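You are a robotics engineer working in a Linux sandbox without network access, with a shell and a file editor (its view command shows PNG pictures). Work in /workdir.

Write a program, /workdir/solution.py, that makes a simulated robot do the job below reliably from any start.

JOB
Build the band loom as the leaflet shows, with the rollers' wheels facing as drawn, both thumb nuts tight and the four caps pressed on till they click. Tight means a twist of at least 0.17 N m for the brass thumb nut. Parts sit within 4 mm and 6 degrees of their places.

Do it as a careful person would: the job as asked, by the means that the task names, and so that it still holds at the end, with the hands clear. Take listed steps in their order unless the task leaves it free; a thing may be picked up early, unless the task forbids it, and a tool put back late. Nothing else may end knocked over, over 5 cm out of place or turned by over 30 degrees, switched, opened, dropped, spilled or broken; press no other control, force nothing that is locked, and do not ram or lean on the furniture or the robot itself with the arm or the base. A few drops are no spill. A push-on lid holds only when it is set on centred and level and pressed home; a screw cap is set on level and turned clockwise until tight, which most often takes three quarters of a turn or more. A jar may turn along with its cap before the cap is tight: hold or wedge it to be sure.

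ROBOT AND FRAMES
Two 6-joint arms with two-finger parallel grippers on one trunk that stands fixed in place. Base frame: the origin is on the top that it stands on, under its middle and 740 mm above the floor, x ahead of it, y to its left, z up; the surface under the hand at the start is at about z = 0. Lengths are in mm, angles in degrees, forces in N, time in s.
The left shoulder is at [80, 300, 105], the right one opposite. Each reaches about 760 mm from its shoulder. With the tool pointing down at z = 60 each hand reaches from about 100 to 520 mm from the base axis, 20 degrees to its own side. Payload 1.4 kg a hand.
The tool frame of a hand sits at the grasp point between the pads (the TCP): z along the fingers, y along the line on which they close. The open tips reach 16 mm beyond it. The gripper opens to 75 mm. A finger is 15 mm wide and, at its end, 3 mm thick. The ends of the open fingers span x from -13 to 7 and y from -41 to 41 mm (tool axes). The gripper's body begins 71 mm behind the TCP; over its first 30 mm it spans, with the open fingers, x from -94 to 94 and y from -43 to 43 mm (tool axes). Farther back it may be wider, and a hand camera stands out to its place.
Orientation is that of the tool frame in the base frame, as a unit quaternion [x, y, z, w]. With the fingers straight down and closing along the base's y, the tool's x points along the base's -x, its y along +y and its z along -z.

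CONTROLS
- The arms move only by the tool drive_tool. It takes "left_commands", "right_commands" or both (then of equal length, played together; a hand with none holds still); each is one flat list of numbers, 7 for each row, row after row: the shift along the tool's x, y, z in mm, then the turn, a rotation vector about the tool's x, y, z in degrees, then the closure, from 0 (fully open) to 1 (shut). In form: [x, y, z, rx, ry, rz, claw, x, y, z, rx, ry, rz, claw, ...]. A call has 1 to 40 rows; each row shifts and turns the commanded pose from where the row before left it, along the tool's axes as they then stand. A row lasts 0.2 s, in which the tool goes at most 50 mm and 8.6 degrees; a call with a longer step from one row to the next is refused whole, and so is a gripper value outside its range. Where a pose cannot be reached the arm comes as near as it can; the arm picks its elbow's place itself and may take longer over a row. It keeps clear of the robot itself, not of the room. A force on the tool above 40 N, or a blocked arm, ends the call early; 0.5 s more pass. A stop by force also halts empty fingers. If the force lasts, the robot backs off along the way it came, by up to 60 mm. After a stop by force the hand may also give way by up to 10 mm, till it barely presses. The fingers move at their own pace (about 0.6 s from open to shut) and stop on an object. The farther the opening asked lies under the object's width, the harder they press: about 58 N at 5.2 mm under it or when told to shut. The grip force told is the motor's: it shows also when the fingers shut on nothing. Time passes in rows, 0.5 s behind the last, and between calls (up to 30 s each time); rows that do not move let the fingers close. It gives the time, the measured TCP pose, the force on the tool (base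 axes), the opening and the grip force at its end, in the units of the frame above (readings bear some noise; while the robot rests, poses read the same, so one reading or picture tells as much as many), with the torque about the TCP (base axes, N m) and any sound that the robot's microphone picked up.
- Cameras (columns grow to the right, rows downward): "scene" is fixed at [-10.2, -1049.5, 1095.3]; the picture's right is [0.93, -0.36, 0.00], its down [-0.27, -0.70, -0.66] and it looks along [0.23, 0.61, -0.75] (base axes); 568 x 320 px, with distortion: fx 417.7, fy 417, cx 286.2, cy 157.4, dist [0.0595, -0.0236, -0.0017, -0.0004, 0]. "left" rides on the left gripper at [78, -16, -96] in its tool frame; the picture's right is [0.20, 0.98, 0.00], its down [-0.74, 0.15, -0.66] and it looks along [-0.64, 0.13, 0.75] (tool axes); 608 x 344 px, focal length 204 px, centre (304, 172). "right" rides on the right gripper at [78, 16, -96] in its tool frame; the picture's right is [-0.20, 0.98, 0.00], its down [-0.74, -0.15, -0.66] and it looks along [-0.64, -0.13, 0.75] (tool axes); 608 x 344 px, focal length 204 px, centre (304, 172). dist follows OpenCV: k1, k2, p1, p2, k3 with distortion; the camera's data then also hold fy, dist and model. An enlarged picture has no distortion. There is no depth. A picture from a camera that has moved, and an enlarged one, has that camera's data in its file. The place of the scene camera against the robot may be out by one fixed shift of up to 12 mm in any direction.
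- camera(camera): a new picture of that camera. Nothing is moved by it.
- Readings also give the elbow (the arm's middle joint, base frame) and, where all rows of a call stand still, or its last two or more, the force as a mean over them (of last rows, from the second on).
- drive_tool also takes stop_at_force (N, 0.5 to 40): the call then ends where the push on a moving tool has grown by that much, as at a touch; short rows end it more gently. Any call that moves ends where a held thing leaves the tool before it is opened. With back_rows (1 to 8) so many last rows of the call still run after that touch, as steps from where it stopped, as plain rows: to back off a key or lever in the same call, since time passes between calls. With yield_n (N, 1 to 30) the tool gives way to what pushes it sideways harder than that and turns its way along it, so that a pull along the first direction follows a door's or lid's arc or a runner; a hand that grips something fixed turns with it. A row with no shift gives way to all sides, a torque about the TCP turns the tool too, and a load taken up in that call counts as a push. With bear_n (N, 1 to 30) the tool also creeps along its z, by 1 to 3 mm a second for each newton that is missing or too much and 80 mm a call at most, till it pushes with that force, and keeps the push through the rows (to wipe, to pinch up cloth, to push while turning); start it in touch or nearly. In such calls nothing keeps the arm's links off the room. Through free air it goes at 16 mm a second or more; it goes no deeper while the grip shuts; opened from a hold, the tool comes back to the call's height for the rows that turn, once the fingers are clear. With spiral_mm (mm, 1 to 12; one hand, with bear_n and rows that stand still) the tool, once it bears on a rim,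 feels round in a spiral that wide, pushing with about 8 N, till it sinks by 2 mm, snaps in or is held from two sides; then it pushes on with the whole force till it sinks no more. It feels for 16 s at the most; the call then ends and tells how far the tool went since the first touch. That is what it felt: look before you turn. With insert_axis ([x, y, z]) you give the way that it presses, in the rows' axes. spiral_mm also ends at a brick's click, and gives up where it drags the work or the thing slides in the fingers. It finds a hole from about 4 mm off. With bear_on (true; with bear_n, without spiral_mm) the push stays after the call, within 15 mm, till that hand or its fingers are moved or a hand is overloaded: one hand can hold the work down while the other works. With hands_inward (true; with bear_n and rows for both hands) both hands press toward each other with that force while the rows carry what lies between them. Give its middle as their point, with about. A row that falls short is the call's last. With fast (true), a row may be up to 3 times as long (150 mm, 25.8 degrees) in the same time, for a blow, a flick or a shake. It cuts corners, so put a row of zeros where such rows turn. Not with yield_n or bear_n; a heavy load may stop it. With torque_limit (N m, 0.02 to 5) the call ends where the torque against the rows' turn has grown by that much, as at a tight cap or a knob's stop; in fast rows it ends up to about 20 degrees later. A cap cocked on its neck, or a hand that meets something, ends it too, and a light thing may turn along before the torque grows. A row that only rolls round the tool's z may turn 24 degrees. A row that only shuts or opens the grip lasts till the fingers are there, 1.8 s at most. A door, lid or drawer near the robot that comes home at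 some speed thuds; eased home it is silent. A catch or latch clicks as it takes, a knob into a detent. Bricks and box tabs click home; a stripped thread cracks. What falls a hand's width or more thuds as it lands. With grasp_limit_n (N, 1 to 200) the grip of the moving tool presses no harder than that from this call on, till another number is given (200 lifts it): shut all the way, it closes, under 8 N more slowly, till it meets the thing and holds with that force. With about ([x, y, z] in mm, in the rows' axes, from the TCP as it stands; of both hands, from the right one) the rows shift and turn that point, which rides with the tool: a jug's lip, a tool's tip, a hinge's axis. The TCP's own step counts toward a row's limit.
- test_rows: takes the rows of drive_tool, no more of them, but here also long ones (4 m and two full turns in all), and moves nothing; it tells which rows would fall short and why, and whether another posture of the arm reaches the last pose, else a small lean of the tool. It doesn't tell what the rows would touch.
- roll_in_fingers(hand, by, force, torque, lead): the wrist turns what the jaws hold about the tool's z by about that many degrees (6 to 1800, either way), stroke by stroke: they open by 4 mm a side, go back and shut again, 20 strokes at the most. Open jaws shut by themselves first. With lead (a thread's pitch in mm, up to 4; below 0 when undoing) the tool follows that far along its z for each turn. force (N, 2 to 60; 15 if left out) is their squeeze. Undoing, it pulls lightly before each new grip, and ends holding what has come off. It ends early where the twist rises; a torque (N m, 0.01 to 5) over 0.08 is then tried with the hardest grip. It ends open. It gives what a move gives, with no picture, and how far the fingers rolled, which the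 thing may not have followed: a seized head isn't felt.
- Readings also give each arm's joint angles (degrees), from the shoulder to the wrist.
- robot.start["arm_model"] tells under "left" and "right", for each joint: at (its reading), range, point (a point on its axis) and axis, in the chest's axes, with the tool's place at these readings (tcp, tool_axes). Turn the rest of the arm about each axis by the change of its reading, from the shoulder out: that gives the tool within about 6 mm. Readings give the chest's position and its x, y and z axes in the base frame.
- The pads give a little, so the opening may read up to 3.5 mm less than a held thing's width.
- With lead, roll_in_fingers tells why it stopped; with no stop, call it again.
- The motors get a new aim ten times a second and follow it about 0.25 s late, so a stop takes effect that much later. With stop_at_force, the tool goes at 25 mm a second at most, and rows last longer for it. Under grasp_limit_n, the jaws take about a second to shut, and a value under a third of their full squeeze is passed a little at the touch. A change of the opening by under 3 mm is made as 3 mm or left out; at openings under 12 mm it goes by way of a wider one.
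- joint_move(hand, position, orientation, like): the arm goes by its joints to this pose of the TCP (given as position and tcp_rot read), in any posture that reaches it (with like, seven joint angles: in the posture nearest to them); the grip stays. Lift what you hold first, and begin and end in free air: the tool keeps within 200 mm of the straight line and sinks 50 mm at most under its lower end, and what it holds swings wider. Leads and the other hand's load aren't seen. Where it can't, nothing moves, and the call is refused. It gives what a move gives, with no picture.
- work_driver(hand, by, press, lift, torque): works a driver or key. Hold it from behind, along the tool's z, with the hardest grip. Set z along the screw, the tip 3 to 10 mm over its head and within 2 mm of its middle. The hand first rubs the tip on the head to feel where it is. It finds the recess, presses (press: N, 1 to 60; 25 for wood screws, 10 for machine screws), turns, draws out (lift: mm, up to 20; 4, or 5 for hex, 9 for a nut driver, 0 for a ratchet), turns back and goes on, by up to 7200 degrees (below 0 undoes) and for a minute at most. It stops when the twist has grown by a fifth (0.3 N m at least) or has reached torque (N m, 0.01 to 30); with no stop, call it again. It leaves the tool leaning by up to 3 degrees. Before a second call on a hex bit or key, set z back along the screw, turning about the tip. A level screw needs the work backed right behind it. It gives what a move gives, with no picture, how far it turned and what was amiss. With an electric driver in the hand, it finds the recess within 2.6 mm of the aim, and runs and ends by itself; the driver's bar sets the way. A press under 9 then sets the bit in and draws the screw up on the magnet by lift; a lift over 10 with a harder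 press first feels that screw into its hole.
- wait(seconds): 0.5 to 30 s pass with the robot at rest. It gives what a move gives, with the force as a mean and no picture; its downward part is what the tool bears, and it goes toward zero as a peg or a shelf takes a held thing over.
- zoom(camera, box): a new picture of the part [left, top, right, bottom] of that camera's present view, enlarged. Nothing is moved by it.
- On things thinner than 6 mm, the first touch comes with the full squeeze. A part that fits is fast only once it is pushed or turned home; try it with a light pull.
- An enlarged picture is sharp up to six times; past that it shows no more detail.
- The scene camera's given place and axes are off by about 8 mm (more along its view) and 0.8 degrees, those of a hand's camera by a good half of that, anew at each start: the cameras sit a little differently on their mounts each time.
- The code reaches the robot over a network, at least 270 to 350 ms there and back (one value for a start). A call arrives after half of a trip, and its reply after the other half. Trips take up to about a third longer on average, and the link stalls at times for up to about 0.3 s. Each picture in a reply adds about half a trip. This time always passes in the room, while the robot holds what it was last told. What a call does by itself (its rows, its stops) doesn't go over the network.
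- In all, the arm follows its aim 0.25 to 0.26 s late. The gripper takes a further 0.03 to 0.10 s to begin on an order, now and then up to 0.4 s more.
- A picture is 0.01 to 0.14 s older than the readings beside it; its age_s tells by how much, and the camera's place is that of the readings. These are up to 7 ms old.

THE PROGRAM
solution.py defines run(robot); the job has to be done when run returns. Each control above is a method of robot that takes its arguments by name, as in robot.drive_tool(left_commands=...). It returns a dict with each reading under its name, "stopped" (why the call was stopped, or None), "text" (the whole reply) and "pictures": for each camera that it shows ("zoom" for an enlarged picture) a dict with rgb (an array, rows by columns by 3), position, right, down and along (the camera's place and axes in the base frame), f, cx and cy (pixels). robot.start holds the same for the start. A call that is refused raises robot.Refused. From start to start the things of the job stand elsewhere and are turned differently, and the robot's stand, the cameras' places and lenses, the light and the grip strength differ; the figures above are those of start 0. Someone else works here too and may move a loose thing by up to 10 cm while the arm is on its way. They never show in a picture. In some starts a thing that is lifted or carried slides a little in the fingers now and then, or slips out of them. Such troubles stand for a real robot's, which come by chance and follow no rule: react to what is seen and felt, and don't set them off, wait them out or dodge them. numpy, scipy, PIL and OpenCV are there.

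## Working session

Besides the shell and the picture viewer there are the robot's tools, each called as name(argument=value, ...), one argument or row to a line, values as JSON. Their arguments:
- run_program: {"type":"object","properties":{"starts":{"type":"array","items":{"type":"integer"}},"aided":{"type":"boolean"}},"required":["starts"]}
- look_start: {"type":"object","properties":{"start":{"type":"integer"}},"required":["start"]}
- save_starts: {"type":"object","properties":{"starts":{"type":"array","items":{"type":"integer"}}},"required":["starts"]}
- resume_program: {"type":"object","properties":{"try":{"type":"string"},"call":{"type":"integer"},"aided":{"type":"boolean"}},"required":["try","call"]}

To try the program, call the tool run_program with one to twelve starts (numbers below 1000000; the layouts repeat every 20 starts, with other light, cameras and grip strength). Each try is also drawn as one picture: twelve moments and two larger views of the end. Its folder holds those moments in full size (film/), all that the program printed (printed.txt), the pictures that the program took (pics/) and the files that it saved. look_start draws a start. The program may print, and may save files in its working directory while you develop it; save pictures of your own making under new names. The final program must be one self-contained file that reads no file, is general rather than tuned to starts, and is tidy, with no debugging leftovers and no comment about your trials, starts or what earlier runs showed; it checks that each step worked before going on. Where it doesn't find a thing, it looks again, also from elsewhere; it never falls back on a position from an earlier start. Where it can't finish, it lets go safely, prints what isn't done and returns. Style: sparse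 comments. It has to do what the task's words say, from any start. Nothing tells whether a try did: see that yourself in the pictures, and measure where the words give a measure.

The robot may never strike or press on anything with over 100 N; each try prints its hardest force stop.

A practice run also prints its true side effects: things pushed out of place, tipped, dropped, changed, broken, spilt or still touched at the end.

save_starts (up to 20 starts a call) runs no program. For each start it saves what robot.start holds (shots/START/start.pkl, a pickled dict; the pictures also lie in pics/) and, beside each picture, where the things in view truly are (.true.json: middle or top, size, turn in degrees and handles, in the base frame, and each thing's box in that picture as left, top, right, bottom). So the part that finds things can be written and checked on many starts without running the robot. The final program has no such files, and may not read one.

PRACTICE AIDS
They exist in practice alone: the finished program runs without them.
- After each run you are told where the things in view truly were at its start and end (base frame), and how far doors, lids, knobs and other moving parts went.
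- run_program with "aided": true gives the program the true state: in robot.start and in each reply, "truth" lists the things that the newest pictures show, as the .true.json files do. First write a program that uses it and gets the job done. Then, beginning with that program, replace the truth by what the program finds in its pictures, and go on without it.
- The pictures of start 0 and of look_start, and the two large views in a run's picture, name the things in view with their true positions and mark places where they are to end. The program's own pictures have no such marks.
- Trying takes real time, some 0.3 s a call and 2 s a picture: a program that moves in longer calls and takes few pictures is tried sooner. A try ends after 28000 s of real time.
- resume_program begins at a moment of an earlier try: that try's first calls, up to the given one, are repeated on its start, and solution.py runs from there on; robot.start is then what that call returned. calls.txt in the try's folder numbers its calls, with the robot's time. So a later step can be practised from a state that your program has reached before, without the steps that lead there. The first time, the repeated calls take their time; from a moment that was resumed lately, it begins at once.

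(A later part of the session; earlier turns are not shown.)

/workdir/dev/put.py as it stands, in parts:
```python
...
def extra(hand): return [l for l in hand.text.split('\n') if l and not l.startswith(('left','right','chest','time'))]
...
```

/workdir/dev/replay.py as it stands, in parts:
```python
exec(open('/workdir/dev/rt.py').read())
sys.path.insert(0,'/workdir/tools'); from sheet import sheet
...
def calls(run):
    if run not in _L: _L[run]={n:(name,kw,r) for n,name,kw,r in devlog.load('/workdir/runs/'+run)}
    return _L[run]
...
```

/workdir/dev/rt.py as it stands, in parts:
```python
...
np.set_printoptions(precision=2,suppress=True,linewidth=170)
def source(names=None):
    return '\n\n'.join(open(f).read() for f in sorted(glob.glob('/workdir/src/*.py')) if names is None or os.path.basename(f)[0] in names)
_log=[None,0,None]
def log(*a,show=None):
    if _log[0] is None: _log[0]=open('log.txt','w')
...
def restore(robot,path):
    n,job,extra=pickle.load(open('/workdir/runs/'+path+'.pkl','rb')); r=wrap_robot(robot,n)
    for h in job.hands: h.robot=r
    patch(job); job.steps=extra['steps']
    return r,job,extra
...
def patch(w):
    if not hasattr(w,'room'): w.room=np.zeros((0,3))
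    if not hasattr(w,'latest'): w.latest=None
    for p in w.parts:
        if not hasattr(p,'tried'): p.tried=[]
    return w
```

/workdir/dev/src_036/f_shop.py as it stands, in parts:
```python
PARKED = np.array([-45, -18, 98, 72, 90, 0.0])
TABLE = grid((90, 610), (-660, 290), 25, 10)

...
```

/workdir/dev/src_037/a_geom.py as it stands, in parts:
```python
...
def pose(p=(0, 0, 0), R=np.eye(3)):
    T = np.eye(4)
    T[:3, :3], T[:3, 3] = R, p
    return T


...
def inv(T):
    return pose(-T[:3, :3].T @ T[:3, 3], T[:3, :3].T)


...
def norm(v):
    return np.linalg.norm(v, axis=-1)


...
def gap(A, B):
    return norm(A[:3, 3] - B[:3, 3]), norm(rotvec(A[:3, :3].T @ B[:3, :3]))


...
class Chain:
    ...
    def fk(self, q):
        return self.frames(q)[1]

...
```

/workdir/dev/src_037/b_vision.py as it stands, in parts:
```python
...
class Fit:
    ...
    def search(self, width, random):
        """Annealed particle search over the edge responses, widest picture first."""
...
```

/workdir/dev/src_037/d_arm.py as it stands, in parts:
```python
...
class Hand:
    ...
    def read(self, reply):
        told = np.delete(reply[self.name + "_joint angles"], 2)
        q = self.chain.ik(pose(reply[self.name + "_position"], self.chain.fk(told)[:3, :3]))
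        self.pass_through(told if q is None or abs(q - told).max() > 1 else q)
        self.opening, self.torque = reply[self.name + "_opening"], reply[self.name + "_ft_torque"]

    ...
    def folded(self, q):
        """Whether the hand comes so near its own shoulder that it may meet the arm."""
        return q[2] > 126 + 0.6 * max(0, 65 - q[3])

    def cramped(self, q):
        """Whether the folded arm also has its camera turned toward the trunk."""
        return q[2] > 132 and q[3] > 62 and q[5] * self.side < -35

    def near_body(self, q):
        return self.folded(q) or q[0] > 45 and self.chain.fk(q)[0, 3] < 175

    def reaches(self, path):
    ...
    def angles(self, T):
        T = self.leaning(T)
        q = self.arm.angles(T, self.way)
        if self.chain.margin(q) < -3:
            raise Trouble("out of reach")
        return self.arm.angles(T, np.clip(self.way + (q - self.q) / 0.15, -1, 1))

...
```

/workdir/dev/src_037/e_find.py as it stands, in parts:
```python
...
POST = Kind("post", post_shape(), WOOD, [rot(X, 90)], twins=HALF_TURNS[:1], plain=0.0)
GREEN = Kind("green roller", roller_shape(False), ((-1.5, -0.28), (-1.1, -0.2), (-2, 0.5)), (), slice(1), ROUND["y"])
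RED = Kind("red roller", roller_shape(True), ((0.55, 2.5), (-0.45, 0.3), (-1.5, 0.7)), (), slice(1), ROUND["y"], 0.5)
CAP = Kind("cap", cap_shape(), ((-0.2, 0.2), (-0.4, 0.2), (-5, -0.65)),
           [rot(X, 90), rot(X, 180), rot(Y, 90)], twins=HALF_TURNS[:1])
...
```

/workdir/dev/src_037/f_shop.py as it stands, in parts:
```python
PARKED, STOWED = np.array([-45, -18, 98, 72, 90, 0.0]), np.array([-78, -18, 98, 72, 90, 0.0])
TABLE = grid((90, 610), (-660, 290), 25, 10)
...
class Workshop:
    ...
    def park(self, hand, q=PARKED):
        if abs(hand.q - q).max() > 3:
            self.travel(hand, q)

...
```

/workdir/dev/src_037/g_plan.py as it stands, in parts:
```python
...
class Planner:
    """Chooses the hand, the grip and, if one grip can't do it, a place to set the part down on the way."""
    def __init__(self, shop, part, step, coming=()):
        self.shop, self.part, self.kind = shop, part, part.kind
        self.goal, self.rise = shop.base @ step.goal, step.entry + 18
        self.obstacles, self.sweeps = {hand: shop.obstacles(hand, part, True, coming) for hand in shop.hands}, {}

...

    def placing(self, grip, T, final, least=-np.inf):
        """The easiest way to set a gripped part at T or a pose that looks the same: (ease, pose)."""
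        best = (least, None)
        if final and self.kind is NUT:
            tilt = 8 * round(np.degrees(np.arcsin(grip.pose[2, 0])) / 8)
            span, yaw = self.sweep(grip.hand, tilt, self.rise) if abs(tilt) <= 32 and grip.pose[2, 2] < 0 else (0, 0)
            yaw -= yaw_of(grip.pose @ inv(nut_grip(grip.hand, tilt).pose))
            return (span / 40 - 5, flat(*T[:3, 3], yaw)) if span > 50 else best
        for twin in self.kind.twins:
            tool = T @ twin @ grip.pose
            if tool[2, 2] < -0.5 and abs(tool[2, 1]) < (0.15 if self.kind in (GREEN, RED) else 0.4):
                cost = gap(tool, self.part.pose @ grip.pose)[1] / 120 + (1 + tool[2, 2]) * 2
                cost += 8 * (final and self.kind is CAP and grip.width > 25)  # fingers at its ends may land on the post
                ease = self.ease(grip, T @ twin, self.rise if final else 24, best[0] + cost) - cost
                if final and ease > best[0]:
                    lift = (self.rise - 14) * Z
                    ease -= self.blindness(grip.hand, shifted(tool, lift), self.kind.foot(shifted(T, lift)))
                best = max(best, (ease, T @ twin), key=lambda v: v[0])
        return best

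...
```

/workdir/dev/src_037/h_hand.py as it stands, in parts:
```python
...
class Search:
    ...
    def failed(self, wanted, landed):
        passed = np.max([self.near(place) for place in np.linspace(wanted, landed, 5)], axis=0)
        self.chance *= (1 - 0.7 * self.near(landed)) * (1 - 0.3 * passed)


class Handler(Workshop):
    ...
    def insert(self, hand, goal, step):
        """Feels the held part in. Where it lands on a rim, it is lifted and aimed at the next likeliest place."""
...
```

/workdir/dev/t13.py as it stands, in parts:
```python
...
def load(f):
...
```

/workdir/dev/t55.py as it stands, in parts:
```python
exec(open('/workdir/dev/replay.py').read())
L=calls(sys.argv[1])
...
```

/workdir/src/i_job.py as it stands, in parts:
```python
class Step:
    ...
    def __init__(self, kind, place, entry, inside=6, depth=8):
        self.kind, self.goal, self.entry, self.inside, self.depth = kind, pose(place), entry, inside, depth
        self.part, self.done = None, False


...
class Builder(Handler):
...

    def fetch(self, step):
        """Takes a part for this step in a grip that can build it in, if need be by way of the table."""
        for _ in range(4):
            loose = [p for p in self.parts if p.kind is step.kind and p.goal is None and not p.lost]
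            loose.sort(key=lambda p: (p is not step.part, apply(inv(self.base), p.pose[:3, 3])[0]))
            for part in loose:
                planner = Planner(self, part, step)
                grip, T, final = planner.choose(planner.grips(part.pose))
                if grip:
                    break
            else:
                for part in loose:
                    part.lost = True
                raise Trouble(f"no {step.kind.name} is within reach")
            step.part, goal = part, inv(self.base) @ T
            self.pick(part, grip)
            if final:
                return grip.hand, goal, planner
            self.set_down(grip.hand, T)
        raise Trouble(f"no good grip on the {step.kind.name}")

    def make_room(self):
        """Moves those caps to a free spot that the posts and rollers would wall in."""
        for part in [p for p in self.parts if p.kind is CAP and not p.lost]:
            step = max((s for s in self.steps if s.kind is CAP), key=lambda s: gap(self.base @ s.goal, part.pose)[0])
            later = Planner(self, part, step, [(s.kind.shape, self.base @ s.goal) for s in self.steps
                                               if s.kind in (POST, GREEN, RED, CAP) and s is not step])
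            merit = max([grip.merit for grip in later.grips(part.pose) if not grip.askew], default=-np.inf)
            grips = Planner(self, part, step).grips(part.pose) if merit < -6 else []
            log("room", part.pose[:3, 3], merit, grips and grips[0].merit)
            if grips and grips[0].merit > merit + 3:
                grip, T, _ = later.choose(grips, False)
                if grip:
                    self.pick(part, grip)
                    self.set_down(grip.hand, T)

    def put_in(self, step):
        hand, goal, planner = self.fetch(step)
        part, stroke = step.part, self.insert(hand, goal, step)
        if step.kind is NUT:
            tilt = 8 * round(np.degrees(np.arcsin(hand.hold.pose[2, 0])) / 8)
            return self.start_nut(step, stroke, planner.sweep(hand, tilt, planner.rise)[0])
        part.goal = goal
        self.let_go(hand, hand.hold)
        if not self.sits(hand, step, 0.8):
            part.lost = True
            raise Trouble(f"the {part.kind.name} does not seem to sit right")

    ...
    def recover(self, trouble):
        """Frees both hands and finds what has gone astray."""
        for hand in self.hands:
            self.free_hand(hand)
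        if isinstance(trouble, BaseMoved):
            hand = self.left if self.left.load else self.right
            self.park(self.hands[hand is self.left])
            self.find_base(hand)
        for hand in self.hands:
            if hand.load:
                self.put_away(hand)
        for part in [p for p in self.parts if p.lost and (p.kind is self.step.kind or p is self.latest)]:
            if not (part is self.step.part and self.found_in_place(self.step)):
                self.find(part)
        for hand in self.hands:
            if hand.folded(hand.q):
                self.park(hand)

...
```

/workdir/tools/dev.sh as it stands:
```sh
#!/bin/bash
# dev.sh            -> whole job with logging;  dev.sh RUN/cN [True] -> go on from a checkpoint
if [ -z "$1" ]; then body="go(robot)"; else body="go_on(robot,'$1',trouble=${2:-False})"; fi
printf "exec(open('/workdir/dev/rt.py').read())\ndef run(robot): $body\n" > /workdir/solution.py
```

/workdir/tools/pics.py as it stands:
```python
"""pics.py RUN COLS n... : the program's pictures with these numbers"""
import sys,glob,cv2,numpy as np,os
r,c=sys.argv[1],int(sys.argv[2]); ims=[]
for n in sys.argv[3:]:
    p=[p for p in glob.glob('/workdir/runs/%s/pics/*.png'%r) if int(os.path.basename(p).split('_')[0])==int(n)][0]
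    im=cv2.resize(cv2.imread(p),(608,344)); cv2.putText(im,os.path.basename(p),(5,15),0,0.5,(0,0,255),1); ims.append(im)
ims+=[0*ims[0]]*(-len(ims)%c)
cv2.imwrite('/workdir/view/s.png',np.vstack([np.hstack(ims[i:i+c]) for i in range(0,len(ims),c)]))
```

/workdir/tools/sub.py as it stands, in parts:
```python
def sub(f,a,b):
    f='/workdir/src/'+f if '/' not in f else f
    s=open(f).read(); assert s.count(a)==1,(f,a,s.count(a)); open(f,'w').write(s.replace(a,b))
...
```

View /workdir/view/s.png

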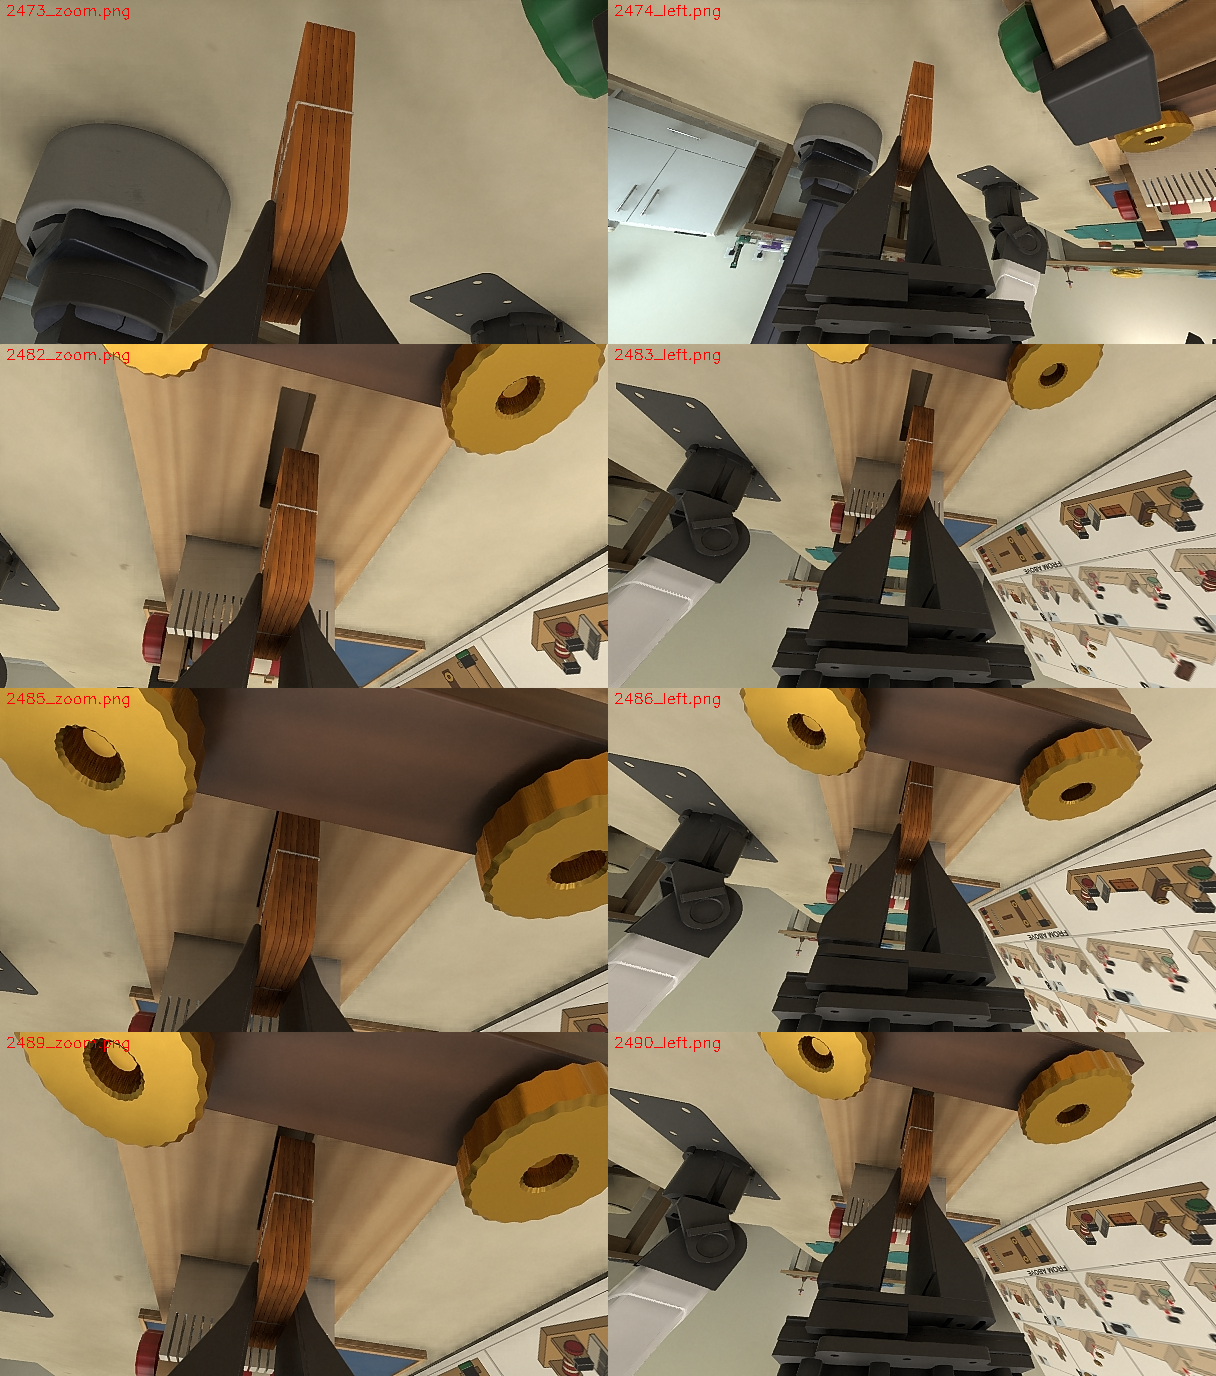

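```bash
cd /workdir && for s in 44 50; do grep -v test_rows runs/037_start$s/calls.txt | tail -120 | awk '{printf "%s:%s ", $1, substr($4,1,1)}'; echo; ls runs/037_start$s/pics | grep png | sed 's/.png//' | sort -n | tail -44 | tr '\n' ' '; echo; done; tail -3 runs/037_start50/calls.txt
```

```text
2815:d 2816:z 2817:c 2818:j 2825:d 2826:j 2827:z 2828:c 2829:d 2830:d 2831:d 2832:d 2833:d 2834:z 2835:c 3223:j 3225:d 3226:z 3227:c 3228:j 3229:d 3230:z 3231:c 3232:d 3233:d 3234:d 3235:d 3236:d 3237:d 3238:d 3239:d 3240:z 3241:c 3242:z 3243:c 3244:j 3246:d 3247:j 3248:z 3249:c 3250:d 3251:d 3252:d 3253:d 3254:d 3255:z 3256:c 3257:j 3258:d 3259:j 3260:d 3261:z 3262:c 3263:j 3264:d 3265:z 3266:c 3267:d 3268:d 3269:d 3270:d 3271:d 3272:d 3273:d 3274:d 3275:d 3276:d 3277:d 3278:d 3279:d 3280:d 3281:j 3282:d 3283:z 3284:c 3285:j 3286:d 3287:z 3288:c 3289:d 3290:d 3291:d 3292:d 3293:d 3294:d 3295:d 3296:d 3297:z 3298:c 3299:j 3300:d 3301:j 3302:z 3303:c 3304:d 3305:z 3306:c 3307:d 3308:z 3309:c 3310:d 3311:d 3312:d 3313:z 3314:c 3315:d 3316:d 3317:d 3318:z 3319:c 3320:d 3321:j 3322:d 3323:d 3324:d 3325:d 3326:j 3327:d 3328:j 3329:d 
2524_zoom 2525_right 2871_zoom 2872_left 2875_zoom 2876_left 2884_zoom 2885_left 2895_zoom 2896_left 2903_zoom 2904_left 3296_zoom 3297_left 3300_zoom 3301_left 3310_zoom 3311_left 3312_zoom 3313_left 3318_zoom 3319_left 3325_zoom 3326_left 3331_zoom 3332_right 3335_zoom 3336_right 3353_zoom 3354_right 3357_zoom 3358_right 3368_zoom 3369_right 3373_zoom 3374_right 3376_zoom 3377_right 3379_zoom 3380_right 3384_zoom 3385_right 3389_zoom 3390_right 
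1320:j 1321:d 1322:z 1323:c 1324:d 1325:d 1326:d 1327:d 1328:d 1329:d 1330:d 1331:z 1332:c 1333:j 1338:d 1339:j 1340:z 1341:c 1342:d 1343:d 1344:d 1345:d 1346:d 1347:z 1348:c 1928:j 1930:d 1931:z 1932:c 1933:j 1934:d 1935:z 1936:c 1937:d 1938:d 1939:d 1940:d 1941:d 1942:z 1943:c 1944:j 1946:d 1947:j 1948:z 1949:c 1950:d 1951:d 1952:d 1953:d 1954:d 1955:z 1956:c 1974:j 1978:d 1979:j 1981:d 1982:z 1983:c 1984:j 1985:d 1986:z 1987:c 1988:d 1989:d 1990:d 1991:d 1992:d 1993:d 1994:d 1995:d 1996:d 1997:d 1998:d 1999:d 2000:d 2001:d 2022:j 2024:d 2025:z 2026:c 2027:j 2028:d 2029:z 2030:c 2031:d 2032:d 2033:d 2034:d 2035:d 2036:d 2037:z 2038:c 2039:j 2044:d 2045:j 2046:z 2047:c 2048:d 2049:z 2050:c 2051:d 2052:d 2053:d 2054:z 2055:c 2056:d 2057:d 2058:d 2059:z 2060:c 2061:d 2062:j 2063:d 2064:d 2065:d 2066:d 2067:j 2068:d 2069:j 2070:d 
980_zoom 981_right 986_zoom 987_right 991_zoom 992_right 1377_zoom 1378_left 1381_zoom 1382_left 1390_zoom 1391_left 1399_zoom 1400_left 1406_zoom 1407_left 1993_zoom 1994_left 1997_zoom 1998_left 2004_zoom 2005_left 2010_zoom 2011_left 2017_zoom 2018_left 2044_zoom 2045_right 2048_zoom 2049_right 2088_zoom 2089_right 2092_zoom 2093_right 2100_zoom 2101_right 2109_zoom 2110_right 2112_zoom 2113_right 2117_zoom 2118_right 2122_zoom 2123_right 
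2068 2072.7 s drive_tool
2069 2073.8 s joint_move
2070 2075.9 s drive_tool
```

```bash
cd /workdir && python3 tools/pics.py 037_start50 2 1407 1994 2018 2045 2049 2089 && cp view/s.png view/s1.png && python3 tools/pics.py 037_start44 2 2904 3326 3336 3358
```

```text
(no output)
```

View /workdir/view/s1.png

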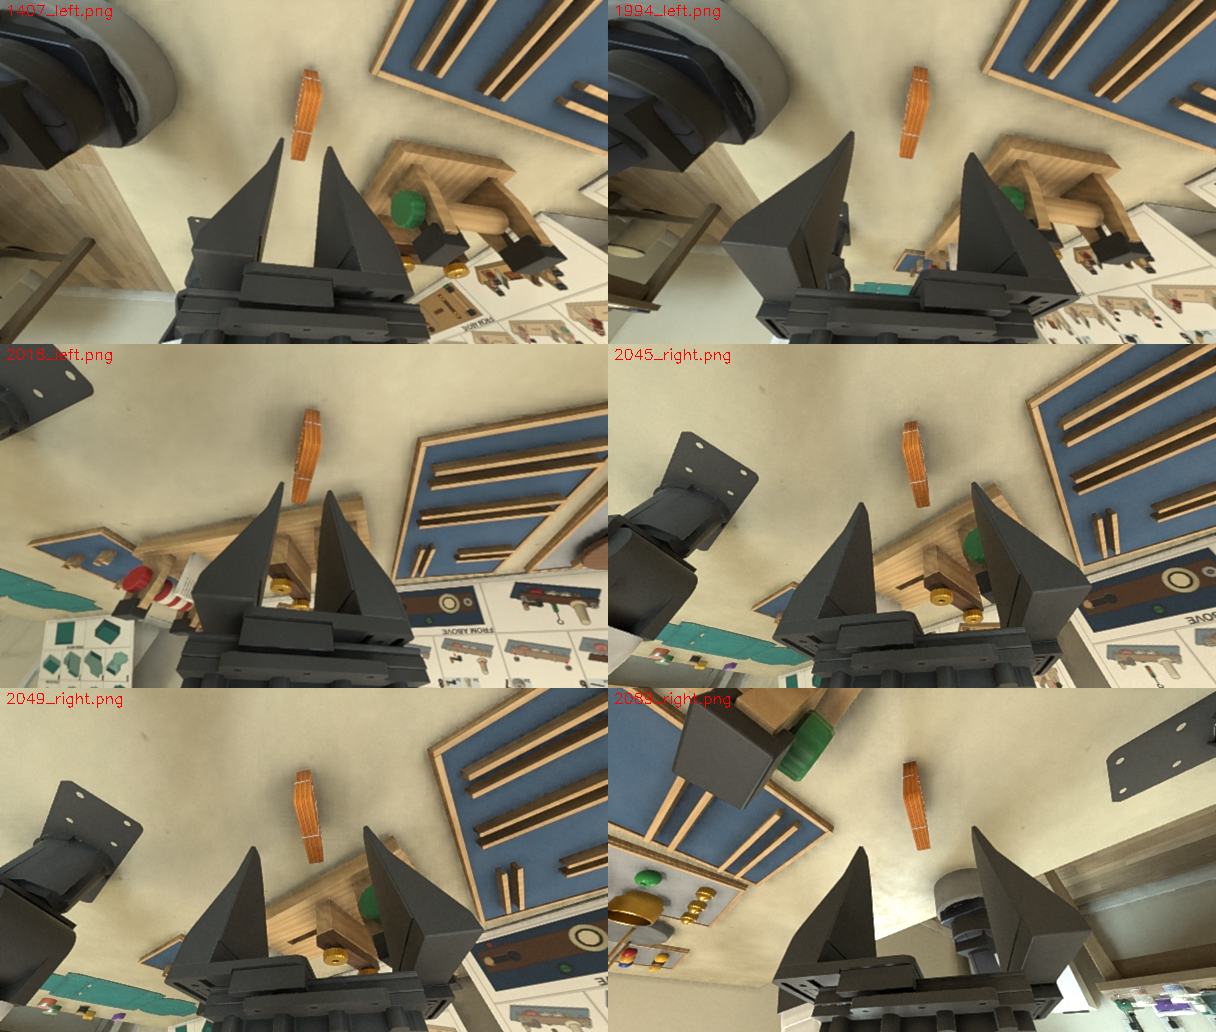

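View /workdir/view/s.png

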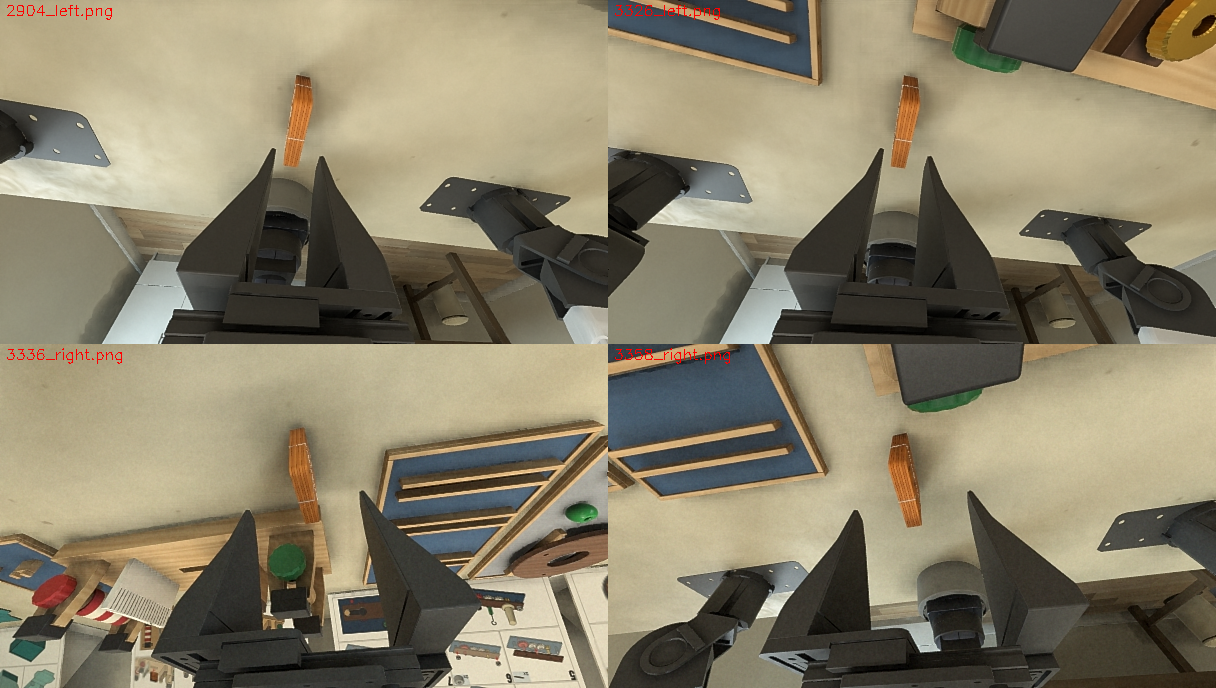

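```bash
cd /workdir && cat > dev/t56.py <<'E'
exec(open('/workdir/dev/replay.py').read())
import collections,re
c=collections.Counter()
for d in sorted(glob.glob('/workdir/runs/036_*')):
    for n,(name,kw,r) in calls(os.path.basename(d)).items():
        if name=='test_rows' and isinstance(r,dict):
            c[re.sub(r'[-\d.,]+ ?','#',r['text'])[:260].replace('##','#').replace('##','#').replace('##','#').replace('##','#').replace('##','#')]+=1
for k,v in c.most_common(12): print(v,k)
E
python3 dev/t56.py; grep -h "plan card" runs/03[456]*/log.txt | grep -v "left" | awk '{print $5,$6,$7,$8}' | tr -s ' ' | head -40 | tr '\n' ';'
```

```text
620 every row is in reach
197 right hand would fall short: row #(row #: the arm would meet the robot's body; short by #mm and #degrees; no clear posture reaches the last pose from here; it does with the tool turned by [#] degrees about the base axes)
186 right hand would fall short: row #(row #: the arm would meet the robot's body; short by #mm and #degrees; another posture of the arm reaches the last pose)
159 right hand would fall short: row #(row #: the arm would meet the other arm; short by #mm and #degrees; no clear posture reaches the last pose from here; it does with the tool turned by [#] degrees about the base axes)
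156 right hand would fall short: row #(row #: the arm would meet the other arm; short by #mm and #degrees; no clear posture reaches the last pose from here)
66 right hand would fall short: row #(row #: the arm would meet the other arm; short by #mm and #degrees; another posture of the arm reaches the last pose)
28 left hand would fall short: row #(row #: the arm would meet the robot's body; short by #mm and #degrees; another posture of the arm reaches the last pose)
22 right hand would fall short: row #(row #: the arm would meet the robot's body; short by #mm and #degrees; no clear posture reaches the last pose from here)
18 left hand would fall short: row #(row #: the arm would meet the robot's body; short by #mm and #degrees; no clear posture reaches the last pose from here; it does with the tool turned by [#] degrees about the base axes)
[148. 2. 28.] ('right',;[150. 2. 29.] ('right',;[150. -19. 28.] ('right',;[148. -0. 28.] ('right',;[369. -37. 28.] ('right',;[146. 2. 28.] ('right',;[148. 2. 28.] ('right',;[149. 1. 29.] ('right',;[151. 2. 28.] ('right',;[341. 0. 27.] ('right',;[164. 3. 32.] ('right',;[149. -19. 29.] ('right',;[148. -19. 28.] ('right',;[150. 1. 28.] ('right',;[369. -39. 25.] ('right',;[149. -18. 28.] ('right',;[149. 1. 27.] ('right',;[149. 0. 28.] ('right',;[150. 2. 28.] ('right',;[148. -19. 28.] ('right',;
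```

```bash
cd /workdir && python3 - <<'E'
import sys; sys.path.insert(0,'tools')
from sub import sub
sub('src/d_arm.py','q[5] * self.side < -35','q[5] > 35')
sub('src/d_arm.py','''        return self.folded(q) or q[0] > 45 and self.chain.fk(q)[0, 3] < 175
''','''        """Whether the hand is near one of the shoulders."""
        return self.folded(q) or norm((self.chain.fk(q)[:3, 3] - self.chain.foot * (1, -1, 1))[:2]) < 170
''')
sub('src/f_shop.py','''PARKED, STOWED = np.array([-45, -18, 98, 72, 90, 0.0]), np.array([-78, -18, 98, 72, 90, 0.0])''',
'''PARKED = np.array([-45, -18, 98, 72, 90, 0.0])
STOWED = np.array([-45, -18, 98, 72, 90, -105.0])  # the cameras face the work''')
sub('src/i_job.py','''        self.part, self.done = None, False
''','''        self.part, self.done, self.tried = None, False, []
''')
sub('src/i_job.py','''    def fetch(self, step):''','''    def planner(self, part, step, coming=()):
        """The robot's test of a reach near its body counts the other arm where it stands, so the arms are parked first."""
        for hand in self.hands if part.pose[0, 3] < 230 else ():
            self.park(hand)
        return Planner(self, part, step, coming)

    def fetch(self, step):''')
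sub('src/i_job.py','''                planner = Planner(self, part, step)
                grip, T, final''','''                planner = self.planner(part, step)
                grip, T, final''')
sub('src/i_job.py','''            later = Planner(self, part, step, [(s.kind.shape, self.base @ s.goal) for s in self.steps
                                               if s.kind in (POST, GREEN, RED, CAP) and s is not step])''',
'''            later = self.planner(part, step, [(s.kind.shape, self.base @ s.goal) for s in self.steps
                                              if s.kind in (POST, GREEN, RED, CAP) and s is not step])''')
sub('src/i_job.py','''        for hand in self.hands:
            if hand.folded(hand.q):
                self.park(hand)
''','')
sub('src/i_job.py','''        part, stroke = step.part, self.insert(hand, goal, step)
''','''        step.tried.append((hand, self.base @ goal @ inv(hand.hold.pose @ inv(hand.hold.pose)) @ hand.hold.pose))
        part, stroke = step.part, self.insert(hand, goal, step)
'''.replace('inv(hand.hold.pose @ inv(hand.hold.pose)) @ ',''))
sub('src/g_plan.py','''        self.shop, self.part, self.kind = shop, part, part.kind
''','''        self.shop, self.part, self.kind, self.tried = shop, part, part.kind, step.tried
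''')
sub('src/g_plan.py','''                cost += 8 * (final and self.kind is CAP and grip.width > 25)  # fingers at its ends may land on the post
''','''                cost += final and self.awkwardness(grip, tool)
''')
sub('src/g_plan.py','''    def placing(self, grip, T, final, least=-np.inf):''','''    def awkwardness(self, grip, tool):
        """The cost of building in with a stretched arm, with fingers that may land on the post, or in a way that has failed."""
        q = grip.hand.arm.angles(tool)
        cost = 0.5 * max(0, 40 - (0 if q is None else q[2])) + 8 * (self.kind is CAP and grip.width > 25)
        return cost + 3 * sum(hand is grip.hand and gap(T, tool)[1] < 12 for hand, T in self.tried)

    def placing(self, grip, T, final, least=-np.inf):''')
sub('dev/rt.py','''def source(names=None):
    return '\\n\\n'.join(open(f).read() for f in sorted(glob.glob('/workdir/src/*.py'))''','''def srcdir():
    import json,re
    m=re.search(r'_start(\\d+)',os.getcwd()); alt=json.load(open('/workdir/dev/alt.json')) if os.path.exists('/workdir/dev/alt.json') else {}
    return os.environ.get('SRC') or alt.get(m[1] if m else '','/workdir/src')
def source(names=None):
    return '\\n\\n'.join(open(f).read() for f in sorted(glob.glob(srcdir()+'/*.py'))''')
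sub('dev/rt.py',"patch(job); job.steps=extra['steps']","patch(job); job.steps=extra['steps']; [setattr(s,'tried',getattr(s,'tried',[])) for s in job.steps]")
E
grep -n "step.tried" src/*.py; (Q= python3 dev/t32.py 15 11 0 5 8 10 14 19 > view/dry_a.txt 2>&1 &) ; python3 dev/t32.py 16 4 1 7 9 13 17 029_start3/c81 > view/dry_b.txt 2>&1; sleep 15; cat view/dry_a.txt view/dry_b.txt
```

```text
src/g_plan.py:51:        self.shop, self.part, self.kind, self.tried = shop, part, part.kind, step.tried
src/i_job.py:133:        step.tried.append((hand, self.base @ goal @ hand.hold.pose))
15 12s bar:R8 nut:R0(r200) nut:R0(r200) pos:L0 pos:L0 pos:R8 pos:R8 gre:R7 red:R8 cap:R8 cap:R8 cap:R8 cap:R8>L48 com:R24 car:L16
11 6s bar:R9 nut:R8(r170) nut:R0(r200) pos:L0 pos:L8 pos:R24 pos:L40 gre:R26 red:R9 cap:R16w>L16 cap:R16 cap:R16 cap:R8 com:L48 car:L16
0 5s bar:R8 nut:R16(r200) nut:R32(r200) pos:L24 pos:L8 pos:R8 pos:R16 gre:R9 red:R9 cap:R24 cap:L16 cap:R0 cap:R24 com:R40 car:L0>R8
5 9s bar:R24 nut:L24(l200) nut:R16(l200) pos:L0 pos:L8 pos:L32 pos:L16 gre:R0>L8 red:R7 cap:L0w>L8 cap:L0 cap:R16 cap:R15 com:L16 car:L0
8 9s bar:R0 nut:R0(r200) nut:R0(r200) pos:L8 pos:R16 pos:R8 pos:R0 gre:R9 red:R8 cap:L16 cap:R0 cap:R8 cap:R8 com:R16 car:L8>R8
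10 7s bar:R0 nut:R24(r200) nut:R0(r200) pos:L16 pos:L8 pos:R8 pos:R8 gre:R8 red:R7 cap:R16 cap:R16 cap:R0 cap:R0 com:R24 car:L0>R8
14 6s bar:R17 nut:R16(l200) nut:R8(l200) pos:L8 pos:L0 pos:R32 pos:L32 gre:R25 red:R8 cap:L8 cap:L0 cap:R8 cap:R8~ com:L24 car:L8
19 7s bar:R8 nut:R0(r200) nut:R0(r200) early(514, -61)r pos:L24 pos:L8 pos:R8 pos:R16 gre:R7 red:R8 cap:R16 cap:R8 cap:R16 cap:R0 com:R32 car:L0>R8
16 8s bar:R0 nut:R0(r200) nut:R0(r200) pos:L8 pos:L8 pos:R16 pos:R16 gre:R15 red:R8 cap:R16 cap:R8 cap:R0 cap:R16 com:R40 car:L0>R8
4 7s bar:R8 nut:R16(r200) nut:R0(r200) pos:L16 pos:L8 pos:R16 pos:R24 gre:R15 red:R9 cap:L24 cap:L24 cap:R0~ cap:R0 com:R48 car:L0>R8
1 6s bar:R8 nut:R0(r200) nut:R0(r200) pos:L8 pos:L8 pos:R16 pos:R16 gre:R16 red:R8 cap:R24 cap:R8 cap:R16 cap:R15 com:R40 car:L0>R8
7 6s bar:R0 nut:R8(r200) nut:R0(r200) pos:L8 pos:R24 pos:R16 pos:R8 gre:R9 red:R9 cap:R16 cap:R8 cap:R0 cap:R0 com:R24 car:L0>R8
9 6s bar:R8 nut:R8(r200) nut:R0(r200) pos:L8 pos:L8 pos:R24 pos:L40 gre:R24 red:R8 cap:R24 cap:R16 cap:R1 cap:R0 com:L48 car:L16
13 7s bar:R8 nut:L16(r190) nut:R0(r200) pos:L8 pos:L8 pos:R24 pos:R32 gre:R24 red:R8 cap:R8>L16 cap:L8 cap:R0 cap:R0 com:L48 car:L16
17 7s bar:R0 nut:R0(r200) nut:R0(r200) pos:L16 pos:L8 pos:R8 pos:R16 gre:R8 red:R8 cap:R8 cap:R8 cap:R24 cap:R8 com:R32 car:L0>R8
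029_start3/c81 7s bar:R7 nut:R16(r200) nut:R0(r200) pos:L16 pos:L8 pos:R8 pos:R16 gre:R15 red:R8 cap:R16 cap:R16 cap:R8 cap:R8~ com:R32 car:L0>R8
```

```bash
cd /workdir && echo '{"44":"/workdir/dev/src_037","50":"/workdir/dev/src_037"}' > dev/alt.json && tools/dev.sh && cp -r src dev/src_038
```

```text
(no output)
```

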